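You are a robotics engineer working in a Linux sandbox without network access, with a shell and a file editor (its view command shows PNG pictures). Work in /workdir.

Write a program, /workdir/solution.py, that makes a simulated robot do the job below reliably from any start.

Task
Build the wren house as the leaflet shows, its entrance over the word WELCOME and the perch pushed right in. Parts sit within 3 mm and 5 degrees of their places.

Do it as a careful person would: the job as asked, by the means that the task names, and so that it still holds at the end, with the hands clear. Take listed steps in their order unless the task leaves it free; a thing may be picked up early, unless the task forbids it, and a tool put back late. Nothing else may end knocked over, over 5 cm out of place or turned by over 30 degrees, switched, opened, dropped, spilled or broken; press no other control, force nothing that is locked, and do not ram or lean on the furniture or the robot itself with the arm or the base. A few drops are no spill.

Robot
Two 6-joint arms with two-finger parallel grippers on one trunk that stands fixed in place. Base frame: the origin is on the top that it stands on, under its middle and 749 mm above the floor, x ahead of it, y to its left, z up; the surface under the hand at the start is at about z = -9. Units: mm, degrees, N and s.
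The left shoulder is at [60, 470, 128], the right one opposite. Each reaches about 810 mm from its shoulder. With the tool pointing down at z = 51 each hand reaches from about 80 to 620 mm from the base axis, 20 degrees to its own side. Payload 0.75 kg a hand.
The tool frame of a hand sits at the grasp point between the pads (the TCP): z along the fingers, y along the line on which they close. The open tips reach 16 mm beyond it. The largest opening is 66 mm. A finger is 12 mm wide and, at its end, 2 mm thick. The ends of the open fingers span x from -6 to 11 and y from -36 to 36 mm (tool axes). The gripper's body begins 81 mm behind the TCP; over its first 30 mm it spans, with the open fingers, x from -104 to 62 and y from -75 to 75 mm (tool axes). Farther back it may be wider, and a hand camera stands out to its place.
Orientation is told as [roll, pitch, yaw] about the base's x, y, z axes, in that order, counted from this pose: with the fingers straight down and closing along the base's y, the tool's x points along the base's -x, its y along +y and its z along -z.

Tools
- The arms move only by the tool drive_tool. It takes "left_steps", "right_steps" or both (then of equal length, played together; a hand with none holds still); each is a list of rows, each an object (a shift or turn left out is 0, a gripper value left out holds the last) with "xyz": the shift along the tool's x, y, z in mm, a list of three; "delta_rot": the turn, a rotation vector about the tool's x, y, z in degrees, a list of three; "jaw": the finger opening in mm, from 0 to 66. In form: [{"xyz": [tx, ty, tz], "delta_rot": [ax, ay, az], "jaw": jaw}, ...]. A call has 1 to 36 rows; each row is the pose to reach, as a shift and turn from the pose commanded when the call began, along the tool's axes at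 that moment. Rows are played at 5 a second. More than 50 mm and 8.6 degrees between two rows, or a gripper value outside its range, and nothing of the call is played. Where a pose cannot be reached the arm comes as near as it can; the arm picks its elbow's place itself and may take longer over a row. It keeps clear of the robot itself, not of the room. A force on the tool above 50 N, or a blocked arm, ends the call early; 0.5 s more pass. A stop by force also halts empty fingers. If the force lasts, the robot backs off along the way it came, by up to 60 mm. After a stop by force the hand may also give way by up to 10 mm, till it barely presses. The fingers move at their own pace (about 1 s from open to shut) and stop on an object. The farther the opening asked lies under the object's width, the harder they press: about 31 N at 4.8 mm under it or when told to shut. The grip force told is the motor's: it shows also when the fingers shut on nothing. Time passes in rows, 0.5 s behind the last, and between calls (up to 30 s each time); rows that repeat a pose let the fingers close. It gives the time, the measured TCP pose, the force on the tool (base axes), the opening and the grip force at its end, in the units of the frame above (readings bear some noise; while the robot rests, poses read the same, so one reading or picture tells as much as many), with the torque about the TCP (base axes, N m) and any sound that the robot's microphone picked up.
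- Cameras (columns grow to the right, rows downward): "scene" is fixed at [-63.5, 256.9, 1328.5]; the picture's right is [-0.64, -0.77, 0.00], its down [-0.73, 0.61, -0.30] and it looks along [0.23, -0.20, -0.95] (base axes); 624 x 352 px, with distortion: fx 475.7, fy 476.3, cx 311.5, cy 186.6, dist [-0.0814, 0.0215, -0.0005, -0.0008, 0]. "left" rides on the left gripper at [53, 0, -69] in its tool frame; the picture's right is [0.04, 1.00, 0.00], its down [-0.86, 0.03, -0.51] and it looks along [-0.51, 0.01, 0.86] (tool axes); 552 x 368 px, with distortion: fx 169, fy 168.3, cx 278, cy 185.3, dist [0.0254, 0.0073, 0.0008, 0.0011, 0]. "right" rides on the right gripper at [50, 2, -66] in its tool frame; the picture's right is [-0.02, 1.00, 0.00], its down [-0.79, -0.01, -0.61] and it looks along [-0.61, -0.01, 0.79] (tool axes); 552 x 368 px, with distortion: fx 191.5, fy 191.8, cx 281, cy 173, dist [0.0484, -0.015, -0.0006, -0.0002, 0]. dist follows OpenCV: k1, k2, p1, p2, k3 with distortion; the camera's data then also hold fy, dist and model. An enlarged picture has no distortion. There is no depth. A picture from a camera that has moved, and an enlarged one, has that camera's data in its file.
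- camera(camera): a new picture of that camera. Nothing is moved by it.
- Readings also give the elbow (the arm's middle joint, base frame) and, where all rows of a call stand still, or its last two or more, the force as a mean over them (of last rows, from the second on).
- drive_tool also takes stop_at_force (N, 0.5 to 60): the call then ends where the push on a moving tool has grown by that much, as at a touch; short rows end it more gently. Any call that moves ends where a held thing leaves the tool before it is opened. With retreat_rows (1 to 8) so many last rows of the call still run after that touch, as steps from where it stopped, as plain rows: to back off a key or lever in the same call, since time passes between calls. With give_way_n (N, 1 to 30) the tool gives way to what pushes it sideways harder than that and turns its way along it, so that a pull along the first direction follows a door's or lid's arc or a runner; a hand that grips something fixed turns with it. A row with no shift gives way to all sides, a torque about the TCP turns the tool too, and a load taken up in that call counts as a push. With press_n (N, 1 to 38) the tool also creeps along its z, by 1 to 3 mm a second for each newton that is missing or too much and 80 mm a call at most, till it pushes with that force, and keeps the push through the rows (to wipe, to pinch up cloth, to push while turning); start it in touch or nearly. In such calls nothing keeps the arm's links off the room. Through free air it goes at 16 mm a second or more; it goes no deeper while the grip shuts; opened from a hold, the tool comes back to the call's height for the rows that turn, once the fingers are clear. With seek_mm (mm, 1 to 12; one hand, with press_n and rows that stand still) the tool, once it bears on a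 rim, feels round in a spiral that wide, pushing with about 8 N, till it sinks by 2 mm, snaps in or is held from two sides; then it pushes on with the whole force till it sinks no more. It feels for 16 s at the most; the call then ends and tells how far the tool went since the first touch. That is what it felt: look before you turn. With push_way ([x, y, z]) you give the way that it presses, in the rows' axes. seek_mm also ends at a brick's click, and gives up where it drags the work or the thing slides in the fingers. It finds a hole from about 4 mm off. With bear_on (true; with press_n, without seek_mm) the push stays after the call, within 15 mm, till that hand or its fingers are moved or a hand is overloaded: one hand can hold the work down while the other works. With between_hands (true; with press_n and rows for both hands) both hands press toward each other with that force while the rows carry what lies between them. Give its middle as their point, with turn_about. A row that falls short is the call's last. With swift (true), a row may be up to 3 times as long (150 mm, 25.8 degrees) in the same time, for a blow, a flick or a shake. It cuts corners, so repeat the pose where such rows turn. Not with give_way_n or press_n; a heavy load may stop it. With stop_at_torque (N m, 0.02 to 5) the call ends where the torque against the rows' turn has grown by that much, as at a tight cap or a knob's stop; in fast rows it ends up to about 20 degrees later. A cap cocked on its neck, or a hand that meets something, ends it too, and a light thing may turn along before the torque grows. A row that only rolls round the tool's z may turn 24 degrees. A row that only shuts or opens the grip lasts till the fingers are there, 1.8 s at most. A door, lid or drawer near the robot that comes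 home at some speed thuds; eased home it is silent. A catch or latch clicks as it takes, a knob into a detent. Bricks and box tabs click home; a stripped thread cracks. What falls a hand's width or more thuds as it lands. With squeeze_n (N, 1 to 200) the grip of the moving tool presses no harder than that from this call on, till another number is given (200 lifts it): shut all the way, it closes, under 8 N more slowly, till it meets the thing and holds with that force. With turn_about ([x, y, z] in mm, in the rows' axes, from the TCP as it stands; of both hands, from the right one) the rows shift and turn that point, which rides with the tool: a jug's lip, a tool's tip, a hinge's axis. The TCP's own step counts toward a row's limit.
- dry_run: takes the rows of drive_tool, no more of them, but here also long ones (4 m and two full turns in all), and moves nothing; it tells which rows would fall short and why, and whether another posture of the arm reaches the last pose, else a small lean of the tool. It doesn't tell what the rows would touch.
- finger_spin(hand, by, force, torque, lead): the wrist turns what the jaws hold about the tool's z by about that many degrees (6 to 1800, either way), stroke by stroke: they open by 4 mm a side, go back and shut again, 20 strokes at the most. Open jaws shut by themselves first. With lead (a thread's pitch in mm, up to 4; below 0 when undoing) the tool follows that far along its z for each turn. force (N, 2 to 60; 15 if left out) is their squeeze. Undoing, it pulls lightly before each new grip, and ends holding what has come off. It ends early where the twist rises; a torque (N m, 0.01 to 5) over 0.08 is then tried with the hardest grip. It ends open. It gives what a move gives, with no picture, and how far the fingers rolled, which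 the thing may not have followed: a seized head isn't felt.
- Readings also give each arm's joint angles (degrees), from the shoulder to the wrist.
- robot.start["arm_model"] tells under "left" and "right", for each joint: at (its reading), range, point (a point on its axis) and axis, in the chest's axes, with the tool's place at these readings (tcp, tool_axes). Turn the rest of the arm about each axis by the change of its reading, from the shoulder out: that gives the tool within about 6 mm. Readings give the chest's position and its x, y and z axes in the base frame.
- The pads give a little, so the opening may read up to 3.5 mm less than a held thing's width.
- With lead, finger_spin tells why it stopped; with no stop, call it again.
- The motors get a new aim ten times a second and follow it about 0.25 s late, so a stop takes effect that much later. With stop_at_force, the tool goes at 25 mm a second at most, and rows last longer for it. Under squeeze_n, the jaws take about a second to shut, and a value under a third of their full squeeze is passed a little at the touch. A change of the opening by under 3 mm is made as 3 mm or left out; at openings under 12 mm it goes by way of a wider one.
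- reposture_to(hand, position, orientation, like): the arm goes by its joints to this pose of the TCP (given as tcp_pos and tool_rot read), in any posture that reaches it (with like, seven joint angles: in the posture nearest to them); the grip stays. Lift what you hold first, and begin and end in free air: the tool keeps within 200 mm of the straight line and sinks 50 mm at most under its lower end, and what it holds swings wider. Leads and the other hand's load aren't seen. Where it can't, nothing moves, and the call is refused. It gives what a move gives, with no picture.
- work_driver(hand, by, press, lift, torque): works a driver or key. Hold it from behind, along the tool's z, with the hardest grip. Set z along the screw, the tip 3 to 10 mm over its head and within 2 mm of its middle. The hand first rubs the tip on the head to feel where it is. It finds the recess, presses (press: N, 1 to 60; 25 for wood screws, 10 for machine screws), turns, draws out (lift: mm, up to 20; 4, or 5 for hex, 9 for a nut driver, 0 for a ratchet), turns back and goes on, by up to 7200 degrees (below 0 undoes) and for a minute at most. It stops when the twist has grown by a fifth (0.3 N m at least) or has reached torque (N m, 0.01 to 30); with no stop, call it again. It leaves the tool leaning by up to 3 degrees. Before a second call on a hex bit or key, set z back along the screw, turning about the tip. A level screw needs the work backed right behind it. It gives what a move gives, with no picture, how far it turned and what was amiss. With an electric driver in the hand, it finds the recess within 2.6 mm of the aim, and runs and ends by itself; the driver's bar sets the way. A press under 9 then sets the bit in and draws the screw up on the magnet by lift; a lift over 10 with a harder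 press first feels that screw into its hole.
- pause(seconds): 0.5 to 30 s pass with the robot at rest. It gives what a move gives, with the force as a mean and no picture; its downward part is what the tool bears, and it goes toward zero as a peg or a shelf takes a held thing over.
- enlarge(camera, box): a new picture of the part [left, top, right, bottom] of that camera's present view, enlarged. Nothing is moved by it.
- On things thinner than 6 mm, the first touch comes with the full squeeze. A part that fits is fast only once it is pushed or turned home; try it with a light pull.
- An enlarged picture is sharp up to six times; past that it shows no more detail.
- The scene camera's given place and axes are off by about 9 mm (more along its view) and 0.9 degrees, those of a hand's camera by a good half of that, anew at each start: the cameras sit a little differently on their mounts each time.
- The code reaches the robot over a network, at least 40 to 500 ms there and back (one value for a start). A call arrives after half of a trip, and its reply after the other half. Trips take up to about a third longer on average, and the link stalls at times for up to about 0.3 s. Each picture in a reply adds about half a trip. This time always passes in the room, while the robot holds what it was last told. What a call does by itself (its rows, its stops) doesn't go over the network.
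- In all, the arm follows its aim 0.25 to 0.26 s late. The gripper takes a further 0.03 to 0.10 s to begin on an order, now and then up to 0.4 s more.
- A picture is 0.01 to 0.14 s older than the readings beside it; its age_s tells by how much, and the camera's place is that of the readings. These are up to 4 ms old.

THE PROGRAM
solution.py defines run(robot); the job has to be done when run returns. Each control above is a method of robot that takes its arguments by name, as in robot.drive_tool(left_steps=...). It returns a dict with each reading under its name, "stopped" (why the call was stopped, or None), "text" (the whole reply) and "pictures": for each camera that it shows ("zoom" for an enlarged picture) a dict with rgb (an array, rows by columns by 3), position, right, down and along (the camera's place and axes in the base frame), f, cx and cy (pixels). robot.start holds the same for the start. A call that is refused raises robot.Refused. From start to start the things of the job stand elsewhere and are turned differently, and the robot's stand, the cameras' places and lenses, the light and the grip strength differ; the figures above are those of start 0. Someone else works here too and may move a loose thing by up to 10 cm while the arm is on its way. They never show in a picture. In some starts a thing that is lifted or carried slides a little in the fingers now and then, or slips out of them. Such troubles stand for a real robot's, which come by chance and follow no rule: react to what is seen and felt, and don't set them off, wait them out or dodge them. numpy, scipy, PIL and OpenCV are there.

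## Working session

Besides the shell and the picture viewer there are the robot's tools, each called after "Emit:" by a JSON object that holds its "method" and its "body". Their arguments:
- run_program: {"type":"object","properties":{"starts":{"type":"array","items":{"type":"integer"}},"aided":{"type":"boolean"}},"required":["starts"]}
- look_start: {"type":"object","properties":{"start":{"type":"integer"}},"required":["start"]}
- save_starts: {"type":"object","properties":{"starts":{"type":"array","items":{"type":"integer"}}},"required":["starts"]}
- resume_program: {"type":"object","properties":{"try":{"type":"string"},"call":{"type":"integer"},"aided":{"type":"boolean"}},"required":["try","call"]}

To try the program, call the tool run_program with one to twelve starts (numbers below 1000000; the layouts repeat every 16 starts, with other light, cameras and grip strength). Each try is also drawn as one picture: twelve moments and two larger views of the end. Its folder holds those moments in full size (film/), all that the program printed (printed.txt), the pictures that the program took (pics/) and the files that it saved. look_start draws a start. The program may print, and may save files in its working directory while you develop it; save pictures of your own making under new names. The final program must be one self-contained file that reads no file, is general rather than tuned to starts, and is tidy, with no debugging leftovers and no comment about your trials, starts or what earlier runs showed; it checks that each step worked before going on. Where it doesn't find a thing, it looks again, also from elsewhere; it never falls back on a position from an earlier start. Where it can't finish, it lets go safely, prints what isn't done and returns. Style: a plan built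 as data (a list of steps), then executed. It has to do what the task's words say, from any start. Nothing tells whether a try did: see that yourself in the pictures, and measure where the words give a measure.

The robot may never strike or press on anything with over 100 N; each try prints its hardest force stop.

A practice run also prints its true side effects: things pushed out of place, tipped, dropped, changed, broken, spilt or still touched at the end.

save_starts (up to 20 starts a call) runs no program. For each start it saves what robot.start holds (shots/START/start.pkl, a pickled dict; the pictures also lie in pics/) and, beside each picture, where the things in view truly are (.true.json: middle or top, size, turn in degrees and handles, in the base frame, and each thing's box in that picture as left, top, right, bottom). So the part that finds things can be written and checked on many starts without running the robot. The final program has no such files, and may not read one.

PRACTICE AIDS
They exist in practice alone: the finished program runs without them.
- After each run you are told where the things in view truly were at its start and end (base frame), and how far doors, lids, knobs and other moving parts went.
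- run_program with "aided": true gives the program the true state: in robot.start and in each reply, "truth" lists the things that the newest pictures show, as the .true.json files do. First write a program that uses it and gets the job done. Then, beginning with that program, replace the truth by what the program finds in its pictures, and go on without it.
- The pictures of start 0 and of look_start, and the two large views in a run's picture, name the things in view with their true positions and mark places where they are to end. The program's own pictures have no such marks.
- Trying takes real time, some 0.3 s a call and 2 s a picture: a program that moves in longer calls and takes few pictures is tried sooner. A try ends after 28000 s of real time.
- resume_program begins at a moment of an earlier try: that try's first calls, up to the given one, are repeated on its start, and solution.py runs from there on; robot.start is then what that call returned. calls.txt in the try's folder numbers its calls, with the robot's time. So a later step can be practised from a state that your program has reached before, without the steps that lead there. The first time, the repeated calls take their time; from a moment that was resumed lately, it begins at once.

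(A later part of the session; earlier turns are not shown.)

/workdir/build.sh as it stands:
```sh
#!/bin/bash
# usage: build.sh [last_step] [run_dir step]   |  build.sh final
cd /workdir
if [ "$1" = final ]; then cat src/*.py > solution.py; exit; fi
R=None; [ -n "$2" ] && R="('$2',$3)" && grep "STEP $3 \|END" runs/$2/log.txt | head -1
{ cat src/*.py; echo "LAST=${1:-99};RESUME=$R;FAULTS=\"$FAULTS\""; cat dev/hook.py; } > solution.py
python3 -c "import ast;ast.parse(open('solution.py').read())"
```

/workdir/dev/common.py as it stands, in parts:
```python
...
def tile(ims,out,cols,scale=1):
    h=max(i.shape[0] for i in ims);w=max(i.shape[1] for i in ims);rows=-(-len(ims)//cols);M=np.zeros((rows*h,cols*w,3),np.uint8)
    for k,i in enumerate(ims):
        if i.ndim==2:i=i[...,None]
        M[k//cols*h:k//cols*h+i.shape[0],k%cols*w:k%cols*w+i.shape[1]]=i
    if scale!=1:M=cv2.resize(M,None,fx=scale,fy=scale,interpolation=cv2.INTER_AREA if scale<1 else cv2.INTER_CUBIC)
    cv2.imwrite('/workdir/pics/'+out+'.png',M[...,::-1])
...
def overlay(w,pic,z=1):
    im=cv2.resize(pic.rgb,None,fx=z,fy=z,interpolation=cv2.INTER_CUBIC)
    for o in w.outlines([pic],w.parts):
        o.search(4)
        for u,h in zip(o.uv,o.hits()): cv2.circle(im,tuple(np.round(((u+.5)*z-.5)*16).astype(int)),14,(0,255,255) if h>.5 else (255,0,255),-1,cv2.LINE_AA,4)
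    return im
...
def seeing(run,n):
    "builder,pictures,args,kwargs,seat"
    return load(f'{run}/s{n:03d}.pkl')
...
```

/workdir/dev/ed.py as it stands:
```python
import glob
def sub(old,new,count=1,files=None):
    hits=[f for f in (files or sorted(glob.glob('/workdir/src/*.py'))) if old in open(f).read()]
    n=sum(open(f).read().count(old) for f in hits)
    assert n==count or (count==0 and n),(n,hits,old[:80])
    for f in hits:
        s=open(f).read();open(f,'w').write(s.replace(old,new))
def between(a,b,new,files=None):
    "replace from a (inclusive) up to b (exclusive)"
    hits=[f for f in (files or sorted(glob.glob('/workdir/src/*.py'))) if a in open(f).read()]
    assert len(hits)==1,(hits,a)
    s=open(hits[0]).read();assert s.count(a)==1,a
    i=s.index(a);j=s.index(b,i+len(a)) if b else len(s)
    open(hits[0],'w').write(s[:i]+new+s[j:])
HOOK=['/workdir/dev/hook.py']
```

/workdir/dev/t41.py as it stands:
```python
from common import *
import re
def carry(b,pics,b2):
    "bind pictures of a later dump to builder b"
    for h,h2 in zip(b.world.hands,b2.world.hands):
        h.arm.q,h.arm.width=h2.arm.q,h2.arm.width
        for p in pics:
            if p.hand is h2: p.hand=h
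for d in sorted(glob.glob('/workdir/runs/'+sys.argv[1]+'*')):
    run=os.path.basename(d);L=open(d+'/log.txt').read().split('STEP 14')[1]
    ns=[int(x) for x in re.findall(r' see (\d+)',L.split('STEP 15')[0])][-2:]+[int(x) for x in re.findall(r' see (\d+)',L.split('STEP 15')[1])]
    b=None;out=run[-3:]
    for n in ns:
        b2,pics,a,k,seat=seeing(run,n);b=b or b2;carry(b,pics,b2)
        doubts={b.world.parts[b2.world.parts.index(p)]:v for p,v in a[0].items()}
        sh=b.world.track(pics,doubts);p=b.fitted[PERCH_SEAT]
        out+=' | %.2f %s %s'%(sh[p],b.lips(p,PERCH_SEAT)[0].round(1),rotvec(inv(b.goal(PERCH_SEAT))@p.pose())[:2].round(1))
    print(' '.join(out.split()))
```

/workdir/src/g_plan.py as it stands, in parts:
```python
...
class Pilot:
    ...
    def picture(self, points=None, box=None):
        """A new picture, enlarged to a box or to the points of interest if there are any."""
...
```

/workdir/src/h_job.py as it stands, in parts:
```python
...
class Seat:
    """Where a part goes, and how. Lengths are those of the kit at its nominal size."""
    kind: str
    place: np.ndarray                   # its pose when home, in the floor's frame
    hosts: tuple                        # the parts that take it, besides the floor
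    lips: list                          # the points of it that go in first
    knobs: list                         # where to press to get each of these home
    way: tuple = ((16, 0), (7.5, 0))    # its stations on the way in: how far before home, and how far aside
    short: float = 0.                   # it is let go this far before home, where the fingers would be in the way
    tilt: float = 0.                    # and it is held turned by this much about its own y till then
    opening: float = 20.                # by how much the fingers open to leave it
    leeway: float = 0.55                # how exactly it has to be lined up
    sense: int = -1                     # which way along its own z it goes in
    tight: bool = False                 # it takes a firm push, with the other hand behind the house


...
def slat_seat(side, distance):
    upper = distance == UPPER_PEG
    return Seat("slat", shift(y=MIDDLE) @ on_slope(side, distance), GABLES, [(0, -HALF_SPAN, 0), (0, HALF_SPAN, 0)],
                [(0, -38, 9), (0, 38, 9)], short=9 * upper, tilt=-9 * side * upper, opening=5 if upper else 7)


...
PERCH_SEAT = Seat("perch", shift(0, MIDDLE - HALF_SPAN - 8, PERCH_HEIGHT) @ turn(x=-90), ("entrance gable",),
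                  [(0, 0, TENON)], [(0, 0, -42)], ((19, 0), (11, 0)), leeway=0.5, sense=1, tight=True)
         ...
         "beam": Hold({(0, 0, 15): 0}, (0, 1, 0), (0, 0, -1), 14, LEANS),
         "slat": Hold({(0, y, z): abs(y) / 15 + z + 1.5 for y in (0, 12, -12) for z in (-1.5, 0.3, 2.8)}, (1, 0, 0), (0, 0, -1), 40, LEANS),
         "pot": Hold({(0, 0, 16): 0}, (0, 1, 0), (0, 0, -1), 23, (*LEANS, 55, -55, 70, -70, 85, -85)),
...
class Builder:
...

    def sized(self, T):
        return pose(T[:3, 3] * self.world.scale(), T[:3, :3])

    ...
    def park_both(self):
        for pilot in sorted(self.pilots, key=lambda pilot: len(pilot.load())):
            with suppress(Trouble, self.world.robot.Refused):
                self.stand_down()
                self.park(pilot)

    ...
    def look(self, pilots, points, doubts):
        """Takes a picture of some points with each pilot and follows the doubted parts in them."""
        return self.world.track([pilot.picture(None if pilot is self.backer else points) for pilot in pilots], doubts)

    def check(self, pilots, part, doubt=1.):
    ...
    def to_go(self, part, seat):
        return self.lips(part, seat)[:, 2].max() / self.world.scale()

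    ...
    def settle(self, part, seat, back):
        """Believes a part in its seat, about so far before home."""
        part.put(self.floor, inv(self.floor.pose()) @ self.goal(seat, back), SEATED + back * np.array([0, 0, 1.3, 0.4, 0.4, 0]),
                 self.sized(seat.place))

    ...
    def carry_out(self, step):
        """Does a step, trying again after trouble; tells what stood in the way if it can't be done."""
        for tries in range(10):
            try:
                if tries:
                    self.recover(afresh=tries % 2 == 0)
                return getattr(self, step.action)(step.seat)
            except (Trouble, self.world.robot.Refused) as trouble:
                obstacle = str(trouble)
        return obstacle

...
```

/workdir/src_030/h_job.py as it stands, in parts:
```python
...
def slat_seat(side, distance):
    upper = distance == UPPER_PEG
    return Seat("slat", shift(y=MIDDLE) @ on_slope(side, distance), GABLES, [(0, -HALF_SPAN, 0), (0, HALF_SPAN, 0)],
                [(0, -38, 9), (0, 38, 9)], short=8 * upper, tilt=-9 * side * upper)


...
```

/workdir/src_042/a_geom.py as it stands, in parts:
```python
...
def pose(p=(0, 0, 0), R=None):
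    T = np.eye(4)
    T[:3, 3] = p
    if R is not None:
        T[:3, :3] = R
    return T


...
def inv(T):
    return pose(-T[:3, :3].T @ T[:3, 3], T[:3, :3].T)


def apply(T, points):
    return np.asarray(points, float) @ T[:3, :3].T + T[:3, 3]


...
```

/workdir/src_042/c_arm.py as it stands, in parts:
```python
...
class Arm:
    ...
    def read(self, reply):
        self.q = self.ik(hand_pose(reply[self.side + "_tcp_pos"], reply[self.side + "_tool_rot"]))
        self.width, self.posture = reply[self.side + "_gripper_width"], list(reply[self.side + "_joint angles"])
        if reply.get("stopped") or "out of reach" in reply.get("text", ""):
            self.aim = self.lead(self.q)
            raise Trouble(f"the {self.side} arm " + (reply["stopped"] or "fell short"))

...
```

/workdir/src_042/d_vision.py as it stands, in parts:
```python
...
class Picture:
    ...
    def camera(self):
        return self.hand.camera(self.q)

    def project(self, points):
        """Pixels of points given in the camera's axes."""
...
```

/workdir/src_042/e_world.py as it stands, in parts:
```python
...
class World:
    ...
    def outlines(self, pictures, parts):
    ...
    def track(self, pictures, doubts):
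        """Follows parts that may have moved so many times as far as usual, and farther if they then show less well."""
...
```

```bash
cd /workdir/dev && python3 - <<'P'
from ed import *
sub("way: tuple = ((16, 0), (7.5, 0))    #","way: tuple = ((16, 0), (8, 0))      #")
sub("short=9 * upper","short=8 * upper")
sub("for z in (-1.5, 0.3, 2.8)}","for z in (-1.5, 0.3, 1.6, 2.8)}")
P
cat > t42.py <<'P'
from common import *
ims=[]
for n in (197,198,199,200,204):
    b,pics,a,k,seat=seeing('042_start177',n);b.world.track(pics,*a,**k)
    p=b.fitted[PERCH_SEAT]
    for pic in pics:
        c=pic.project(apply(inv(pic.camera()),apply(p.pose(),np.array([[0,0,-21.]]))))[0]
        if not(0<c[0]<pic.size[0] and 0<c[1]<pic.size[1]): continue
        if not [o for o in b.world.outlines([pic],[p])]: continue
        z=3 if n>198 else 2
        im=overlay(b.world,pic,z);im=cv2.getRectSubPix(im,(380,300),tuple(map(float,c*z)));cv2.putText(im,f'{n} {pic.hand.arm.side}',(4,16),0,.55,(255,255,255),2);ims.append(im)
tile(ims,'a',3)
P
python3 t42.py
```

```text
(no output)
```

View /workdir/pics/a.png

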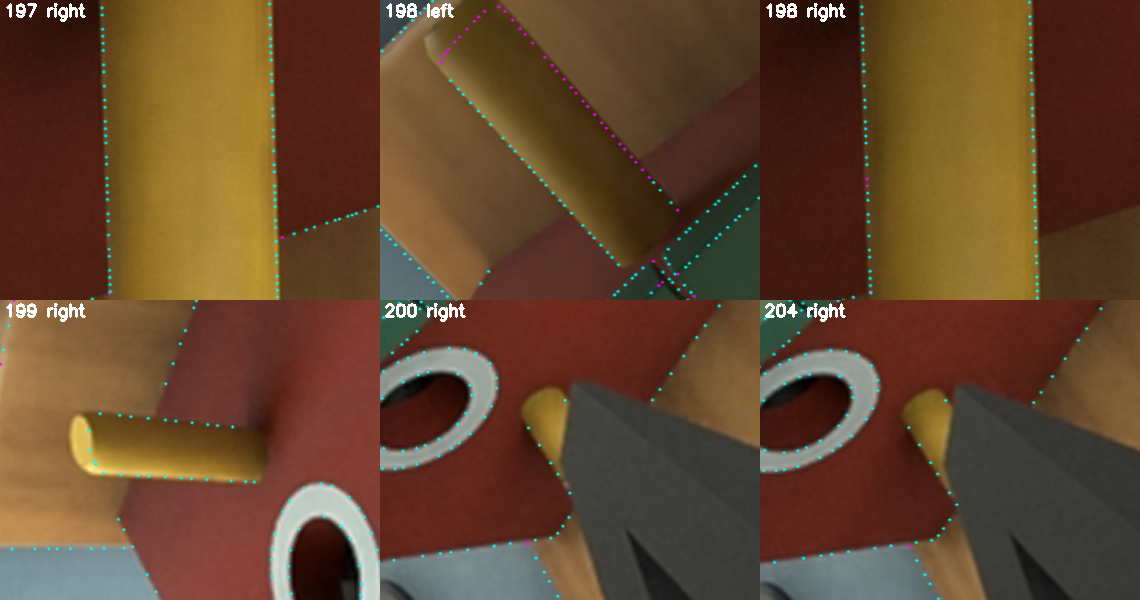

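```bash
cd /workdir/dev && python3 - <<'P'
from ed import *
sub('''        return self.world.track([pilot.picture(None if pilot is self.backer else points) for pilot in pilots], doubts)
''','''        plugged = [(part, seat, self.to_go(part, seat)) for seat, part in self.fitted.items() if seat.tight]
        shown = self.world.track([pilot.picture(None if pilot is self.backer else points) for pilot in pilots], doubts)
        for part, seat, before in plugged:
            if self.to_go(part, seat) < -1:     # nothing goes deeper than home, so its edges were mistaken
                self.settle(part, seat, max(before, 0))
        return shown
''')
sub("sh=b.world.track(pics,doubts)","sh=b.look([types.SimpleNamespace(picture=lambda pts,pic=pic:pic) for pic in pics],None,doubts)",files=['t41.py'])
sub("for n in ns:","for n in ns[:5]:",files=['t41.py'])
sub("    run=os.path.basename(d);","    if 'STEP 15' not in open(d+'/log.txt').read(): continue\n    run=os.path.basename(d);",files=['t41.py'])
P
python3 t41.py 041 > /tmp/a & python3 t41.py 042 | sed 's/\] \[[^]]*\]/]/g'; wait; sed 's/\] \[[^]]*\]/]/g' /tmp/a
```

```text
169 | 0.89 [0.1 0.2 0.7] | 0.72 [ 0.3 0.3 -0.7] | 0.76 [ 0. -0. -0.5] | 0.80 [ 0.1 0.2 -0.6]
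171 | 0.87 [0. 0.2 0.2] | 0.59 [ 0.1 0.1 -0.2] | 0.84 [ 0.1 0.1 -0.4] | 0.74 [ 0.2 0. -0.5]
175 | 0.85 [ 0.5 -0.3 0.4] | 0.82 [ 0.3 -0.2 -0. ] | 0.82 [ 0. -0.1 -0. ] | 0.83 [ 0.1 0. -0.1]
177 | 0.81 [-0. -0. 0.7] | 0.67 [ 0.3 -0.4 -0. ] | 0.83 [ 0.1 -0.3 -0.1] | 0.60 [ 0. -0.2 -0.1] | 0.85 [ 0.1 -0.3 -0.2]
178 | 0.94 [ 0.2 -0.3 -0.4] | 0.85 [ 0.1 -0.1 -0.5] | 0.86 [ 0. -0.2 -0.4] | 0.80 [ 0.1 -0.1 -0.5]
179 | 0.81 [ 0.1 -0.1 0.6] | 0.64 [ 0.2 -0.1 -0. ] | 0.71 [ 0.1 -0.1 -0.1] | 0.82 [ 0.2 -0. -0.1]
181 | 0.78 [ 0.3 -0.1 0.6] | 0.90 [ 0. -0.2 -0.4] | 0.85 [-0.2 -0.3 -0.1] | 0.82 [ 0.1 0.1 -0.3]
183 | 0.75 [0. 0.1 0.4] | 0.80 [-0. 0.3 -0.2] | 0.66 [-0.1 0.2 0.1] | 0.74 [ 0.1 0.4 -0. ]
184 | 0.94 [-0.4 0.1 0.4] | 0.87 [-0.1 -0.1 0.2] | 0.81 [-0.2 -0.2 0.4] | 0.81 [-0.1 -0.1 0.4]
188 | 0.86 [-0. -0. -0.3] | 0.86 [-0.3 -0.1 -0.3] | 0.83 [-0.2 -0.1 -0.3] | 0.80 [ 0. 0.1 -0.3]
190 | 0.94 [0.2 0.1 0.2] | 0.87 [ 0.4 -0.2 0.1] | 0.79 [ 0.2 -0.2 0. ] | 0.73 [ 0.2 -0.1 -0. ]
145 | 0.83 [0.2 0.2 0.2] | 0.65 [ 0.4 -0.1 -0.4] | 0.73 [ 0.2 -0. -0.5] | 0.81 [ 0.1 0.1 -0.5]
147 | 0.68 [ 0.9 -1.4 -0.1] | 0.78 [ 0.3 -0.9 -0.4] | 0.65 [ 0.1 -0.6 -0.3] | 0.79 [ 0.3 -0.3 -0.2]
148 | 0.93 [-0. 0. 0.1] | 0.94 [ 0. -0.1 0.2] | 0.82 [-0. -0. 0.1] | 0.83 [-0.1 -0. 0.1]
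149 | 0.84 [ 0.1 -0.2 -0.6] | 0.84 [ 0.2 -0.3 -0.6] | 0.77 [ 0.1 -0.3 -0.4] | 0.75 [ 0.1 -0.2 -0.3]
151 | 0.79 [ 0.2 -0.2 0.7] | 0.79 [ 0.3 -0.3 0.7] | 0.76 [ 0.4 -0.2 0.3] | 0.80 [ 0.6 0.1 -0.1]
152 | 0.85 [ 0. -0.2 -0.3] | 0.87 [ 0. 0.2 -0.8] | 0.73 [ 0.1 -0. -0.7] | 0.60 [-0. -0.1 -0.4]
154 | 0.76 [0.1 0.1 0. ] | 0.69 [ 0.4 -0.1 -0. ] | 0.88 [ 0.4 -0.1 -0.1] | 0.81 [ 0.2 -0.1 -0.1]
156 | 0.73 [ 0.2 0.1 -0.1] | 0.70 [ 0.3 0.3 -0.3] | 0.80 [ 0.1 0.2 -0.3] | 0.77 [ 0. 0.3 -0.3]
158 | 0.64 [ 0.1 -0.1 -0.5] | 0.88 [-0. -0.5 -0.5] | 0.85 [ 0. -0.5 -0.3] | 0.81 [ 0.2 -0.4 -0.3]
160 | 0.78 [ 0.2 -0.2 -0.1] | 0.69 [ 0.1 -0.1 -0.3] | 0.66 [ 0.2 -0.1 -0.3] | 0.81 [ 0.2 -0.1 -0.4]
162 | 0.55 [-0.1 0.2 -0.1] | 0.62 [-0.2 0.5 -0.5] | 0.80 [-0.1 0.2 -0.5] | 0.65 [-0. 0.2 -0.6]
166 | 0.84 [ 0.1 -0.1 1.3] | 0.80 [ 0.2 0.1 -0.6] | 0.75 [ 0. -0. -0.6] | 0.80 [ 0.2 0.1 -0.5]
```

```bash
cd /workdir/dev && python3 - <<'P'
from ed import *
sub("with suppress(Trouble, self.world.robot.Refused):","with suppress(*self.setbacks()):",2)
sub("except (Trouble, self.world.robot.Refused) as trouble:","except self.setbacks() as trouble:")
sub('''    def sized(self, T):''','''    def setbacks(self):
        return Trouble, self.world.robot.Refused, np.linalg.LinAlgError

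    def sized(self, T):''')
P
cd .. && rm -rf runs/031_* runs/032_* runs/033_* 2>/dev/null; df -h /workdir | tail -1; ./build.sh; cp -r src src_045
```

```text
/dev/vda        252G   15G   68G  18% /
```

Emit:
{"method": "run_program", "body": {"starts": [173,200,201,202,203,204,205,206,207,208,209,210]}}

```text
start 173: the program ran to its end; ended at 1087 s after 896 calls; force stops 0; side effects: none; picture: runs/045_start173/film.png
truly, at the start (base frame, mm): wren house floor middle [369.0, 15.0, 15.0], turned -93.0 degrees; entrance gable middle [401.0, 307.0, 71.0], turned 91.0 degrees; plain gable middle [468.0, 308.0, 71.0], turned -89.0 degrees; side board middle [327.0, 372.0, 28.0], turned 91.0 degrees; side board middle [329.0, 239.0, 28.0], turned 92.0 degrees; side board middle [265.0, 371.0, 28.0], turned -89.0 degrees; side board middle [267.0, 238.0, 28.0], turned -89.0 degrees; roof slat middle [433.0, -111.0, 18.0], turned -69.0 degrees; roof slat middle [428.0, -193.0, 18.0], turned 90.0 degrees; roof slat middle [444.0, -267.0, 18.0], turned -90.0 degrees; roof slat middle [459.0, -339.0, 18.0], turned 79.0 degrees; ridge beam middle [264.0, -193.0, 28.0], turned 92.0 degrees; chimney pot middle [312.0, -190.0, 25.0], turned -31.0 degrees; perch middle [275.0, -357.0, 12.0], turned 83.0 degrees; roof rack middle [379.0, -233.0, 6.0], turned -89.0 degrees; wall rack middle [364.0, 307.0, 9.0], turned -89.0 degrees
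truly, at the end (base frame, mm): wren house floor middle [250.0, 38.0, 15.0], turned 0.0 degrees; entrance gable middle [250.0, -4.0, 81.0], turned 0.0 degrees; plain gable middle [250.0, 112.0, 81.0], turned -180.0 degrees; side board middle [194.0, 54.0, 80.0], turned -90.0 degrees; side board middle [306.0, 54.0, 38.0], turned -90.0 degrees; side board middle [194.0, 54.0, 38.0], turned 90.0 degrees; roof slat middle [185.0, 53.0, 111.0], turned 0.0 degrees; roof slat middle [280.0, 54.0, 135.0], turned -180.0 degrees; roof slat middle [220.0, 54.0, 135.0], turned 0.0 degrees; roof slat middle [315.0, 54.0, 111.0], turned 0.0 degrees; ridge beam middle [250.0, 54.0, 150.0], turned -90.0 degrees; chimney pot middle [250.0, 54.0, 178.0], turned 29.0 degrees; perch middle [250.0, -26.0, 59.0], turned 0.0 degrees; wall rack middle [364.0, 306.0, 9.0], turned -89.0 degrees; roof rack middle [380.0, -235.0, 6.0], turned -90.0 degrees

start 200: the program ran to its end; ended at 1117 s after 854 calls; force stops 0; side effects: none; picture: runs/045_start200/film.png
truly, at the start (base frame, mm): wren house floor middle [437.0, -15.0, 8.0], turned 176.0 degrees; entrance gable middle [384.0, 269.0, 59.0], turned 95.0 degrees; plain gable middle [446.0, 275.0, 59.0], turned -85.0 degrees; side board middle [313.0, 324.0, 19.0], turned 95.0 degrees; side board middle [324.0, 203.0, 19.0], turned 95.0 degrees; side board middle [256.0, 319.0, 19.0], turned -85.0 degrees; side board middle [267.0, 198.0, 19.0], turned -85.0 degrees; roof slat middle [454.0, -168.0, 14.0], turned 98.0 degrees; roof slat middle [469.0, -222.0, 14.0], turned 101.0 degrees; roof slat middle [478.0, -302.0, 14.0], turned 88.0 degrees; roof slat middle [474.0, -383.0, 14.0], turned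 -76.0 degrees; ridge beam middle [255.0, -252.0, 13.0], turned 95.0 degrees; chimney pot middle [349.0, -193.0, 18.0], turned 50.0 degrees; perch middle [325.0, -353.0, 7.0], turned 83.0 degrees; wall rack middle [351.0, 266.0, 2.0], turned -85.0 degrees; roof rack middle [408.0, -271.0, 1.0], turned -83.0 degrees
truly, at the end (base frame, mm): wren house floor middle [263.0, 2.0, 8.0], turned 0.0 degrees; entrance gable middle [263.0, -37.0, 68.0], turned 0.0 degrees; plain gable middle [263.0, 69.0, 68.0], turned 180.0 degrees; side board middle [211.0, 16.0, 29.0], turned 90.0 degrees; side board middle [314.0, 16.0, 29.0], turned 90.0 degrees; side board middle [212.0, 16.0, 67.0], turned 90.0 degrees; side board middle [314.0, 16.0, 67.0], turned 90.0 degrees; roof slat middle [235.0, 16.0, 117.0], turned 180.0 degrees; roof slat middle [291.0, 16.0, 117.0], turned 180.0 degrees; roof slat middle [323.0, 16.0, 95.0], turned 180.0 degrees; roof slat middle [203.0, 16.0, 95.0], turned 0.0 degrees; ridge beam middle [263.0, 16.0, 131.0], turned 90.0 degrees; chimney pot middle [263.0, 15.0, 157.0], turned 109.0 degrees; perch middle [263.0, -58.0, 48.0], turned 0.0 degrees; wall rack middle [352.0, 266.0, 2.0], turned -85.0 degrees; roof rack middle [409.0, -271.0, 1.0], turned -83.0 degrees

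start 201: the program ran to its end; ended at 1559 s after 1034 calls; force stops 1, the hardest at 50 N; side effects: none; picture: runs/045_start201/film.png
truly, at the start (base frame, mm): wren house floor middle [371.0, 48.0, 8.0], turned 82.0 degrees; entrance gable middle [373.0, 283.0, 66.0], turned 85.0 degrees; plain gable middle [443.0, 277.0, 66.0], turned -95.0 degrees; side board middle [304.0, 358.0, 21.0], turned 85.0 degrees; side board middle [292.0, 221.0, 21.0], turned 85.0 degrees; side board middle [239.0, 364.0, 21.0], turned -95.0 degrees; side board middle [228.0, 226.0, 21.0], turned -95.0 degrees; roof slat middle [379.0, -141.0, 13.0], turned 88.0 degrees; roof slat middle [359.0, -214.0, 13.0], turned 86.0 degrees; roof slat middle [340.0, -299.0, 13.0], turned 84.0 degrees; roof slat middle [336.0, -371.0, 13.0], turned 90.0 degrees; ridge beam middle [164.0, -210.0, 22.0], turned -94.0 degrees; chimney pot middle [249.0, -131.0, 19.0], turned -43.0 degrees; perch middle [181.0, -338.0, 6.0], turned -104.0 degrees; wall rack middle [336.0, 286.0, 2.0], turned -95.0 degrees; roof rack middle [295.0, -252.0, -1.0], turned -95.0 degrees
truly, at the end (base frame, mm): wren house floor middle [265.0, 31.0, 8.0], turned 2.0 degrees; entrance gable middle [267.0, -12.0, 77.0], turned 2.0 degrees; plain gable middle [263.0, 107.0, 77.0], turned -178.0 degrees; side board middle [323.0, 49.0, 32.0], turned 92.0 degrees; side board middle [206.0, 46.0, 32.0], turned -88.0 degrees; side board middle [323.0, 49.0, 75.0], turned -88.0 degrees; side board middle [207.0, 46.0, 75.0], turned 92.0 degrees; roof slat middle [296.0, 48.0, 133.0], turned -178.0 degrees; roof slat middle [332.0, 49.0, 107.0], turned 2.0 degrees; roof slat middle [187.0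, 46.0, 109.0], turned 173.0 degrees; roof slat middle [234.0, 47.0, 133.0], turned -179.0 degrees; ridge beam middle [265.0, 48.0, 149.0], turned -88.0 degrees; chimney pot middle [265.0, 47.0, 178.0], turned 18.0 degrees; perch middle [267.0, -36.0, 53.0], turned -2.0 degrees; wall rack middle [335.0, 287.0, 2.0], turned -95.0 degrees; roof rack middle [294.0, -252.0, -1.0], turned -95.0 degrees
cost,1),'jaw',round(g.jaw),'tip',apply(g.grip,FINGERTIP),'z',g.grip[:3,2],'q',g.pilot.hand.joints_for(b.goal(Dev.seat)@g.seat_twin@g.grip).round()))
                                                                                                                                                                                                           ~~~~~~^^^^^^^^^^
  File "solution.py", line 1831, in goal
    T = self.floor.pose() @ self.sized(seat.place @ shift(z=-seat.sense * back))
                                       ^^^^^^^^^^
AttributeError: 'NoneType' object has no attribute 'place'

start 202: the program ran to its end; ended at 1190 s after 881 calls; force stops 0; side effects: none; picture: runs/045_start202/film.png
truly, at the start (base frame, mm): wren house floor middle [350.0, 12.0, 16.0], turned -88.0 degrees; entrance gable middle [391.0, 300.0, 69.0], turned 83.0 degrees; plain gable middle [455.0, 292.0, 69.0], turned -97.0 degrees; side board middle [395.0, 189.0, 28.0], turned -16.0 degrees; side board middle [314.0, 245.0, 28.0], turned 83.0 degrees; side board middle [269.0, 379.0, 28.0], turned -97.0 degrees; side board middle [254.0, 252.0, 28.0], turned -97.0 degrees; roof slat middle [386.0, -136.0, 21.0], turned 77.0 degrees; roof slat middle [365.0, -207.0, 21.0], turned 92.0 degrees; roof slat middle [368.0, -270.0, 21.0], turned 97.0 degrees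; roof slat middle [321.0, -334.0, 21.0], turned 88.0 degrees; ridge beam middle [201.0, -182.0, 29.0], turned 83.0 degrees; chimney pot middle [228.0, -256.0, 26.0], turned 118.0 degrees; perch middle [188.0, -295.0, 14.0], turned 89.0 degrees; roof rack middle [298.0, -233.0, 8.0], turned -97.0 degrees; wall rack middle [356.0, 304.0, 10.0], turned -97.0 degrees
truly, at the end (base frame, mm): wren house floor middle [255.0, 43.0, 16.0], turned 1.0 degrees; entrance gable middle [256.0, 2.0, 79.0], turned 1.0 degrees; plain gable middle [254.0, 113.0, 79.0], turned -179.0 degrees; side board middle [308.0, 59.0, 38.0], turned -89.0 degrees; side board middle [200.0, 57.0, 78.0], turned 91.0 degrees; side board middle [200.0, 57.0, 38.0], turned 91.0 degrees; roof slat middle [317.0, 59.0, 107.0], turned -179.0 degrees; roof slat middle [192.0, 57.0, 107.0], turned -179.0 degrees; roof slat middle [226.0, 57.0, 131.0], turned -179.0 degrees; roof slat middle [284.0, 58.0, 131.0], turned -179.0 degrees; ridge beam middle [255.0, 58.0, 146.0], turned 91.0 degrees; chimney pot middle [255.0, 58.0, 173.0], turned 104.0 degrees; perch middle [256.0, -19.0, 58.0], turned 1.0 degrees; wall rack middle [354.0, 304.0, 10.0], turned -97.0 degrees; roof rack middle [295.0, -240.0, 8.0], turned -98.0 degrees

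start 203: the program ran to its end; ended at 1276 s after 891 calls; force stops 0; side effects: none; picture: runs/045_start203/film.png
truly, at the start (base frame, mm): wren house floor middle [353.0, 23.0, 12.0], turned -92.0 degrees; entrance gable middle [391.0, 300.0, 65.0], turned 89.0 degrees; plain gable middle [456.0, 299.0, 65.0], turned -91.0 degrees; side board middle [322.0, 365.0, 24.0], turned 89.0 degrees; side board middle [387.0, 189.0, 24.0], turned -10.0 degrees; side board middle [262.0, 366.0, 24.0], turned -91.0 degrees; side board middle [260.0, 238.0, 24.0], turned -91.0 degrees; roof slat middle [416.0, -151.0, 16.0], turned -84.0 degrees; roof slat middle [410.0, -216.0, 16.0], turned 89.0 degrees; roof slat middle [400.0, -273.0, 16.0], turned 93.0 degrees; roof slat middle [414.0, -345.0, 16.0], turned 94.0 degrees; ridge beam middle [227.0, -219.0, 24.0], turned 96.0 degrees; chimney pot middle [298.0, -202.0, 21.0], turned 119.0 degrees; perch middle [259.0, -330.0, 9.0], turned 81.0 degrees; roof rack middle [343.0, -245.0, 3.0], turned -91.0 degrees; wall rack middle [356.0, 301.0, 6.0], turned -91.0 degrees
truly, at the end (base frame, mm): wren house floor middle [258.0, 10.0, 12.0], turned 1.0 degrees; entrance gable middle [259.0, -30.0, 75.0], turned 1.0 degrees; plain gable middle [257.0, 81.0, 75.0], turned -179.0 degrees; side board middle [204.0, 24.0, 34.0], turned -89.0 degrees; side board middle [204.0, 24.0, 74.0], turned 91.0 degrees; side board middle [312.0, 26.0, 34.0], turned -89.0 degrees; roof slat middle [196.0, 24.0, 104.0], turned 1.0 degrees; roof slat middle [288.0, 26.0, 127.0], turned -179.0 degrees; roof slat middle [229.0, 25.0, 127.0], turned -179.0 degrees; roof slat middle [321.0, 26.0, 104.0],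 turned 1.0 degrees; ridge beam middle [258.0, 25.0, 142.0], turned 91.0 degrees; chimney pot middle [258.0, 25.0, 169.0], turned -180.0 degrees; perch middle [260.0, -52.0, 54.0], turned 1.0 degrees; wall rack middle [356.0, 301.0, 6.0], turned -91.0 degrees; roof rack middle [343.0, -245.0, 3.0], turned -91.0 degrees

start 204: the program ran to its end; ended at 1147 s after 842 calls; force stops 0; side effects: none; picture: runs/045_start204/film.png
truly, at the start (base frame, mm): wren house floor middle [367.0, -42.0, 12.0], turned -98.0 degrees; entrance gable middle [392.0, 258.0, 63.0], turned 84.0 degrees; plain gable middle [454.0, 251.0, 63.0], turned -96.0 degrees; side board middle [332.0, 327.0, 24.0], turned 84.0 degrees; side board middle [319.0, 204.0, 24.0], turned 84.0 degrees; side board middle [275.0, 333.0, 24.0], turned -96.0 degrees; side board middle [261.0, 210.0, 24.0], turned -96.0 degrees; roof slat middle [383.0, -166.0, 18.0], turned 73.0 degrees; roof slat middle [381.0, -243.0, 18.0], turned 85.0 degrees; roof slat middle [360.0, -314.0, 18.0], turned 84.0 degrees; roof slat middle [350.0, -389.0, 18.0], turned 89.0 degrees; ridge beam middle [209.0, -230.0, 25.0], turned 78.0 degrees; chimney pot middle [252.0, -188.0, 22.0], turned 125.0 degrees; perch middle [213.0, -358.0, 11.0], turned 84.0 degrees; roof rack middle [305.0, -276.0, 5.0], turned -96.0 degrees; wall rack middle [359.0, 262.0, 6.0], turned -96.0 degrees
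truly, at the end (base frame, mm): wren house floor middle [253.0, 8.0, 12.0], turned 1.0 degrees; entrance gable middle [254.0, -31.0, 73.0], turned 1.0 degrees; plain gable middle [252.0, 76.0, 73.0], turned -179.0 degrees; side board middle [304.0, 23.0, 33.0], turned 91.0 degrees; side board middle [201.0, 21.0, 33.0], turned -89.0 degrees; side board middle [201.0, 21.0, 72.0], turned 91.0 degrees; roof slat middle [192.0, 21.0, 100.0], turned 1.0 degrees; roof slat middle [281.0, 23.0, 123.0], turned -179.0 degrees; roof slat middle [313.0, 23.0, 100.0], turned -179.0 degrees; roof slat middle [225.0, 22.0, 123.0], turned -179.0 degrees; ridge beam middle [253.0, 22.0, 137.0], turned 91.0 degrees; chimney pot middle [253.0, 22.0, 163.0], turned -174.0 degrees; perch middle [254.0, -52.0, 52.0], turned 1.0 degrees; roof rack middle [305.0, -277.0, 5.0], turned -96.0 degrees; wall rack middle [359.0, 262.0, 6.0], turned -96.0 degrees

start 205: the program ran to its end; ended at 1562 s after 942 calls; force stops 0; side effects: none; picture: runs/045_start205/film.png
truly, at the start (base frame, mm): wren house floor middle [369.0, 15.0, 15.0], turned -93.0 degrees; entrance gable middle [401.0, 307.0, 71.0], turned 91.0 degrees; plain gable middle [468.0, 308.0, 71.0], turned -89.0 degrees; side board middle [327.0, 372.0, 28.0], turned 91.0 degrees; side board middle [329.0, 239.0, 28.0], turned 92.0 degrees; side board middle [265.0, 371.0, 28.0], turned -89.0 degrees; side board middle [267.0, 238.0, 28.0], turned -89.0 degrees; roof slat middle [433.0, -111.0, 18.0], turned -69.0 degrees; roof slat middle [428.0, -193.0, 18.0], turned 90.0 degrees; roof slat middle [443.0, -267.0, 18.0], turned -90.0 degrees; roof slat middle [459.0, -339.0, 18.0],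 turned 79.0 degrees; ridge beam middle [264.0, -193.0, 28.0], turned 92.0 degrees; chimney pot middle [312.0, -190.0, 25.0], turned -31.0 degrees; perch middle [275.0, -357.0, 12.0], turned 83.0 degrees; wall rack middle [365.0, 306.0, 9.0], turned -89.0 degrees; roof rack middle [379.0, -233.0, 6.0], turned -89.0 degrees
truly, at the end (base frame, mm): wren house floor middle [250.0, 44.0, 15.0], turned 0.0 degrees; entrance gable middle [251.0, 2.0, 81.0], turned 0.0 degrees; plain gable middle [250.0, 117.0, 81.0], turned -180.0 degrees; side board middle [194.0, 60.0, 80.0], turned -90.0 degrees; side board middle [306.0, 60.0, 38.0], turned -90.0 degrees; side board middle [194.0, 60.0, 38.0], turned 90.0 degrees; roof slat middle [185.0, 59.0, 111.0], turned 0.0 degrees; roof slat middle [280.0, 60.0, 135.0], turned -180.0 degrees; roof slat middle [220.0, 60.0, 135.0], turned 0.0 degrees; roof slat middle [315.0, 60.0, 111.0], turned 0.0 degrees; ridge beam middle [250.0, 60.0, 150.0], turned 90.0 degrees; chimney pot middle [250.0, 59.0, 178.0], turned 29.0 degrees; perch middle [251.0, -20.0, 59.0], turned 1.0 degrees; wall rack middle [364.0, 306.0, 9.0], turned -89.0 degrees; roof rack middle [380.0, -235.0, 6.0], turned -89.0 degrees

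start 206: the program ran to its end; ended at 1266 s after 835 calls; force stops 0; side effects: none; picture: runs/045_start206/film.png
truly, at the start (base frame, mm): wren house floor middle [383.0, -23.0, 8.0], turned 85.0 degrees; entrance gable middle [397.0, 283.0, 65.0], turned 86.0 degrees; plain gable middle [467.0, 279.0, 65.0], turned -94.0 degrees; side board middle [327.0, 356.0, 21.0], turned 86.0 degrees; side board middle [318.0, 219.0, 21.0], turned 86.0 degrees; side board middle [263.0, 360.0, 21.0], turned -94.0 degrees; side board middle [255.0, 223.0, 21.0], turned -94.0 degrees; roof slat middle [388.0, -160.0, 13.0], turned 89.0 degrees; roof slat middle [393.0, -228.0, 13.0], turned 87.0 degrees; roof slat middle [389.0, -287.0, 13.0], turned 85.0 degrees; roof slat middle [398.0, -350.0, 13.0], turned 84.0 degrees; ridge beam middle [217.0, -218.0, 22.0], turned 86.0 degrees; chimney pot middle [257.0, -149.0, 19.0], turned -84.0 degrees; perch middle [238.0, -349.0, 6.0], turned 106.0 degrees; wall rack middle [360.0, 285.0, 2.0], turned -94.0 degrees; roof rack middle [332.0, -254.0, -1.0], turned -94.0 degrees
truly, at the end (base frame, mm): wren house floor middle [255.0, 9.0, 8.0], turned 0.0 degrees; entrance gable middle [255.0, -34.0, 76.0], turned 0.0 degrees; plain gable middle [254.0, 85.0, 76.0], turned -180.0 degrees; side board middle [197.0, 25.0, 32.0], turned -90.0 degrees; side board middle [312.0, 26.0, 32.0], turned 90.0 degrees; side board middle [197.0, 25.0, 75.0], turned 90.0 degrees; roof slat middle [321.0, 26.0, 106.0], turned 0.0 degrees; roof slat middle [187.0, 25.0, 106.0], turned 0.0 degrees; roof slat middle [223.0, 25.0, 131.0], turned 0.0 degrees; roof slat middle [285.0, 25.0, 131.0], turned 0.0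 degrees; ridge beam middle [254.0, 25.0, 147.0], turned 90.0 degrees; chimney pot middle [254.0, 25.0, 176.0], turned -142.0 degrees; perch middle [255.0, -57.0, 53.0], turned 0.0 degrees; wall rack middle [359.0, 285.0, 2.0], turned -94.0 degrees; roof rack middle [332.0, -256.0, -1.0], turned -94.0 degrees

start 207: the program ran to its end; ended at 1178 s after 796 calls; force stops 0; side effects: none; picture: runs/045_start207/film.png
truly, at the start (base frame, mm): wren house floor middle [342.0, -51.0, 11.0], turned -92.0 degrees; entrance gable middle [395.0, 250.0, 64.0], turned 85.0 degrees; plain gable middle [459.0, 245.0, 64.0], turned -95.0 degrees; side board middle [331.0, 320.0, 23.0], turned 85.0 degrees; side board middle [424.0, 196.0, 23.0], turned 89.0 degrees; side board middle [272.0, 325.0, 23.0], turned -95.0 degrees; side board middle [261.0, 199.0, 23.0], turned -95.0 degrees; roof slat middle [379.0, -188.0, 15.0], turned 80.0 degrees; roof slat middle [378.0, -252.0, 15.0], turned -96.0 degrees; roof slat middle [389.0, -315.0, 15.0], turned 78.0 degrees; roof slat middle [358.0, -402.0, 15.0], turned 73.0 degrees; ridge beam middle [215.0, -239.0, 24.0], turned 83.0 degrees; chimney pot middle [264.0, -210.0, 21.0], turned -174.0 degrees; perch middle [224.0, -363.0, 9.0], turned 85.0 degrees; wall rack middle [360.0, 253.0, 5.0], turned -95.0 degrees; roof rack middle [317.0, -285.0, 3.0], turned -95.0 degrees
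truly, at the end (base frame, mm): wren house floor middle [255.0, 8.0, 11.0], turned 0.0 degrees; entrance gable middle [254.0, -32.0, 74.0], turned 0.0 degrees; plain gable middle [255.0, 78.0, 74.0], turned 180.0 degrees; side board middle [308.0, 23.0, 33.0], turned -90.0 degrees; side board middle [308.0, 23.0, 73.0], turned 90.0 degrees; side board middle [201.0, 23.0, 73.0], turned 90.0 degrees; side board middle [201.0, 24.0, 33.0], turned 90.0 degrees; roof slat middle [226.0, 23.0, 126.0], turned 180.0 degrees; roof slat middle [283.0, 23.0, 126.0], turned 0.0 degrees; roof slat middle [192.0, 24.0, 102.0], turned 0.0 degrees; roof slat middle [317.0, 23.0, 102.0], turned 0.0 degrees; ridge beam middle [255.0, 23.0, 140.0], turned 90.0 degrees; chimney pot middle [255.0, 24.0, 167.0], turned -114.0 degrees; perch middle [254.0, -53.0, 53.0], turned -1.0 degrees; roof rack middle [317.0, -285.0, 3.0], turned -95.0 degrees; wall rack middle [360.0, 253.0, 5.0], turned -95.0 degrees

start 208: the program ran to its end; ended at 1241 s after 1057 calls; force stops 0; side effects: none; picture: runs/045_start208/film.png
truly, at the start (base frame, mm): wren house floor middle [334.0, -75.0, 7.0], turned -94.0 degrees; entrance gable middle [370.0, 228.0, 61.0], turned 87.0 degrees; plain gable middle [406.0, 223.0, 61.0], turned -96.0 degrees; side board middle [303.0, 295.0, 19.0], turned 87.0 degrees; side board middle [296.0, 167.0, 19.0], turned 87.0 degrees; side board middle [243.0, 298.0, 19.0], turned -93.0 degrees; side board middle [236.0, 170.0, 19.0], turned -93.0 degrees; roof slat middle [389.0, -192.0, 12.0], turned 88.0 degrees; roof slat middle [375.0, -273.0, 12.0], turned 88.0 degrees; roof slat middle [372.0, -334.0, 12.0], turned 88.0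 degrees; roof slat middle [366.0, -417.0, 12.0], turned 70.0 degrees; ridge beam middle [200.0, -263.0, 20.0], turned 88.0 degrees; chimney pot middle [254.0, -260.0, 17.0], turned -41.0 degrees; perch middle [221.0, -359.0, 5.0], turned 104.0 degrees; roof rack middle [315.0, -301.0, -1.0], turned -92.0 degrees; wall rack middle [335.0, 229.0, 1.0], turned -93.0 degrees
truly, at the end (base frame, mm): wren house floor middle [249.0, -6.0, 7.0], turned 0.0 degrees; entrance gable middle [249.0, -47.0, 71.0], turned 0.0 degrees; plain gable middle [249.0, 65.0, 71.0], turned -180.0 degrees; side board middle [195.0, 9.0, 69.0], turned -90.0 degrees; side board middle [303.0, 9.0, 29.0], turned 90.0 degrees; side board middle [195.0, 9.0, 29.0], turned 90.0 degrees; roof slat middle [312.0, 9.0, 99.0], turned -180.0 degrees; roof slat middle [219.0, 9.0, 123.0], turned 0.0 degrees; roof slat middle [278.0, 9.0, 123.0], turned -180.0 degrees; roof slat middle [186.0, 9.0, 99.0], turned -180.0 degrees; ridge beam middle [248.0, 9.0, 137.0], turned -90.0 degrees; chimney pot middle [248.0, 8.0, 165.0], turned -131.0 degrees; perch middle [249.0, -69.0, 49.0], turned 0.0 degrees; roof rack middle [315.0, -301.0, -1.0], turned -92.0 degrees; wall rack middle [335.0, 229.0, 1.0], turned -93.0 degrees

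start 209: the program ran to its end; ended at 1352 s after 1088 calls; force stops 0; side effects: none; picture: runs/045_start209/film.png
truly, at the start (base frame, mm): wren house floor middle [368.0, -30.0, 12.0], turned -87.0 degrees; entrance gable middle [388.0, 279.0, 66.0], turned 90.0 degrees; plain gable middle [454.0, 280.0, 66.0], turned -90.0 degrees; side board middle [341.0, 259.0, 24.0], turned -83.0 degrees; side board middle [317.0, 214.0, 24.0], turned 90.0 degrees; side board middle [256.0, 344.0, 24.0], turned -90.0 degrees; side board middle [256.0, 214.0, 24.0], turned -90.0 degrees; roof slat middle [421.0, -142.0, 15.0], turned 93.0 degrees; roof slat middle [412.0, -231.0, 15.0], turned 94.0 degrees; roof slat middle [416.0, -296.0, 15.0], turned 93.0 degrees; roof slat middle [413.0, -361.0, 15.0], turned 88.0 degrees; ridge beam middle [241.0, -227.0, 24.0], turned 90.0 degrees; chimney pot middle [282.0, -265.0, 21.0], turned 73.0 degrees; perch middle [278.0, -328.0, 9.0], turned 100.0 degrees; roof rack middle [360.0, -261.0, 3.0], turned -90.0 degrees; wall rack middle [352.0, 279.0, 6.0], turned -90.0 degrees
truly, at the end (base frame, mm): wren house floor middle [252.0, 5.0, 12.0], turned -2.0 degrees; entrance gable middle [251.0, -37.0, 76.0], turned -2.0 degrees; plain gable middle [254.0, 76.0, 76.0], turned 178.0 degrees; side board middle [198.0, 21.0, 75.0], turned 88.0 degrees; side board middle [307.0, 18.0, 34.0], turned -92.0 degrees; side board middle [198.0, 21.0, 34.0], turned 88.0 degrees; roof slat middle [316.0, 18.0, 105.0], turned 178.0 degrees; roof slat middle [188.0, 21.0, 105.0], turned 178.0 degrees; roof slat middle [222.0, 20.0, 129.0], turned 178.0 degrees; roof slat middle [282.0, 19.0, 129.0],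 turned -2.0 degrees; ridge beam middle [252.0, 20.0, 144.0], turned 88.0 degrees; chimney pot middle [252.0, 19.0, 171.0], turned -4.0 degrees; perch middle [250.0, -59.0, 55.0], turned -1.0 degrees; wall rack middle [352.0, 279.0, 6.0], turned -90.0 degrees; roof rack middle [360.0, -261.0, 3.0], turned -90.0 degrees

start 210: the program ran to its end; ended at 809 s after 304 calls; force stops 0; side effects: the hand isn't clear of wren front; picture: runs/045_start210/film.png
truly, at the start (base frame, mm): wren house floor middle [369.0, -56.0, 8.0], turned -84.0 degrees; entrance gable middle [349.0, 233.0, 63.0], turned 97.0 degrees; plain gable middle [414.0, 241.0, 63.0], turned -83.0 degrees; side board middle [271.0, 289.0, 20.0], turned 97.0 degrees; side board middle [286.0, 160.0, 20.0], turned 97.0 degrees; side board middle [210.0, 282.0, 20.0], turned -83.0 degrees; side board middle [225.0, 153.0, 20.0], turned -83.0 degrees; roof slat middle [428.0, -175.0, 13.0], turned 88.0 degrees; roof slat middle [436.0, -256.0, 13.0], turned -85.0 degrees; roof slat middle [459.0, -321.0, 13.0], turned 101.0 degrees; roof slat middle [467.0, -383.0, 13.0], turned 98.0 degrees; ridge beam middle [274.0, -282.0, 22.0], turned 96.0 degrees; chimney pot middle [334.0, -294.0, 19.0], turned -141.0 degrees; perch middle [318.0, -397.0, 7.0], turned 95.0 degrees; roof rack middle [381.0, -297.0, 0.0], turned -80.0 degrees; wall rack middle [313.0, 229.0, 2.0], turned -83.0 degrees
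truly, at the end (base frame, mm): wren house floor middle [258.0, -27.0, 8.0], turned 0.0 degrees; entrance gable middle [258.0, -69.0, 73.0], turned 0.0 degrees; plain gable middle [257.0, 45.0, 73.0], turned -180.0 degrees; side board middle [270.0, 289.0, 20.0], turned 97.0 degrees; side board middle [286.0, 160.0, 20.0], turned 97.0 degrees; side board middle [210.0, 282.0, 20.0], turned -83.0 degrees; side board middle [225.0, 153.0, 20.0], turned -83.0 degrees; roof slat middle [428.0, -175.0, 13.0], turned 88.0 degrees; roof slat middle [436.0, -256.0, 13.0], turned -85.0 degrees; roof slat middle [459.0, -321.0, 13.0], turned 101.0 degrees; roof slat middle [467.0, -383.0, 13.0], turned 98.0 degrees; ridge beam middle [274.0, -282.0, 22.0], turned 96.0 degrees; chimney pot middle [334.0, -294.0, 19.0], turned -141.0 degrees; perch middle [318.0, -397.0, 7.0], turned 95.0 degrees; roof rack middle [381.0, -297.0, 0.0], turned -80.0 degrees; wall rack middle [313.0, 229.0, 2.0], turned -83.0 degrees
FAILED step 4 the left hand finds no free way
```

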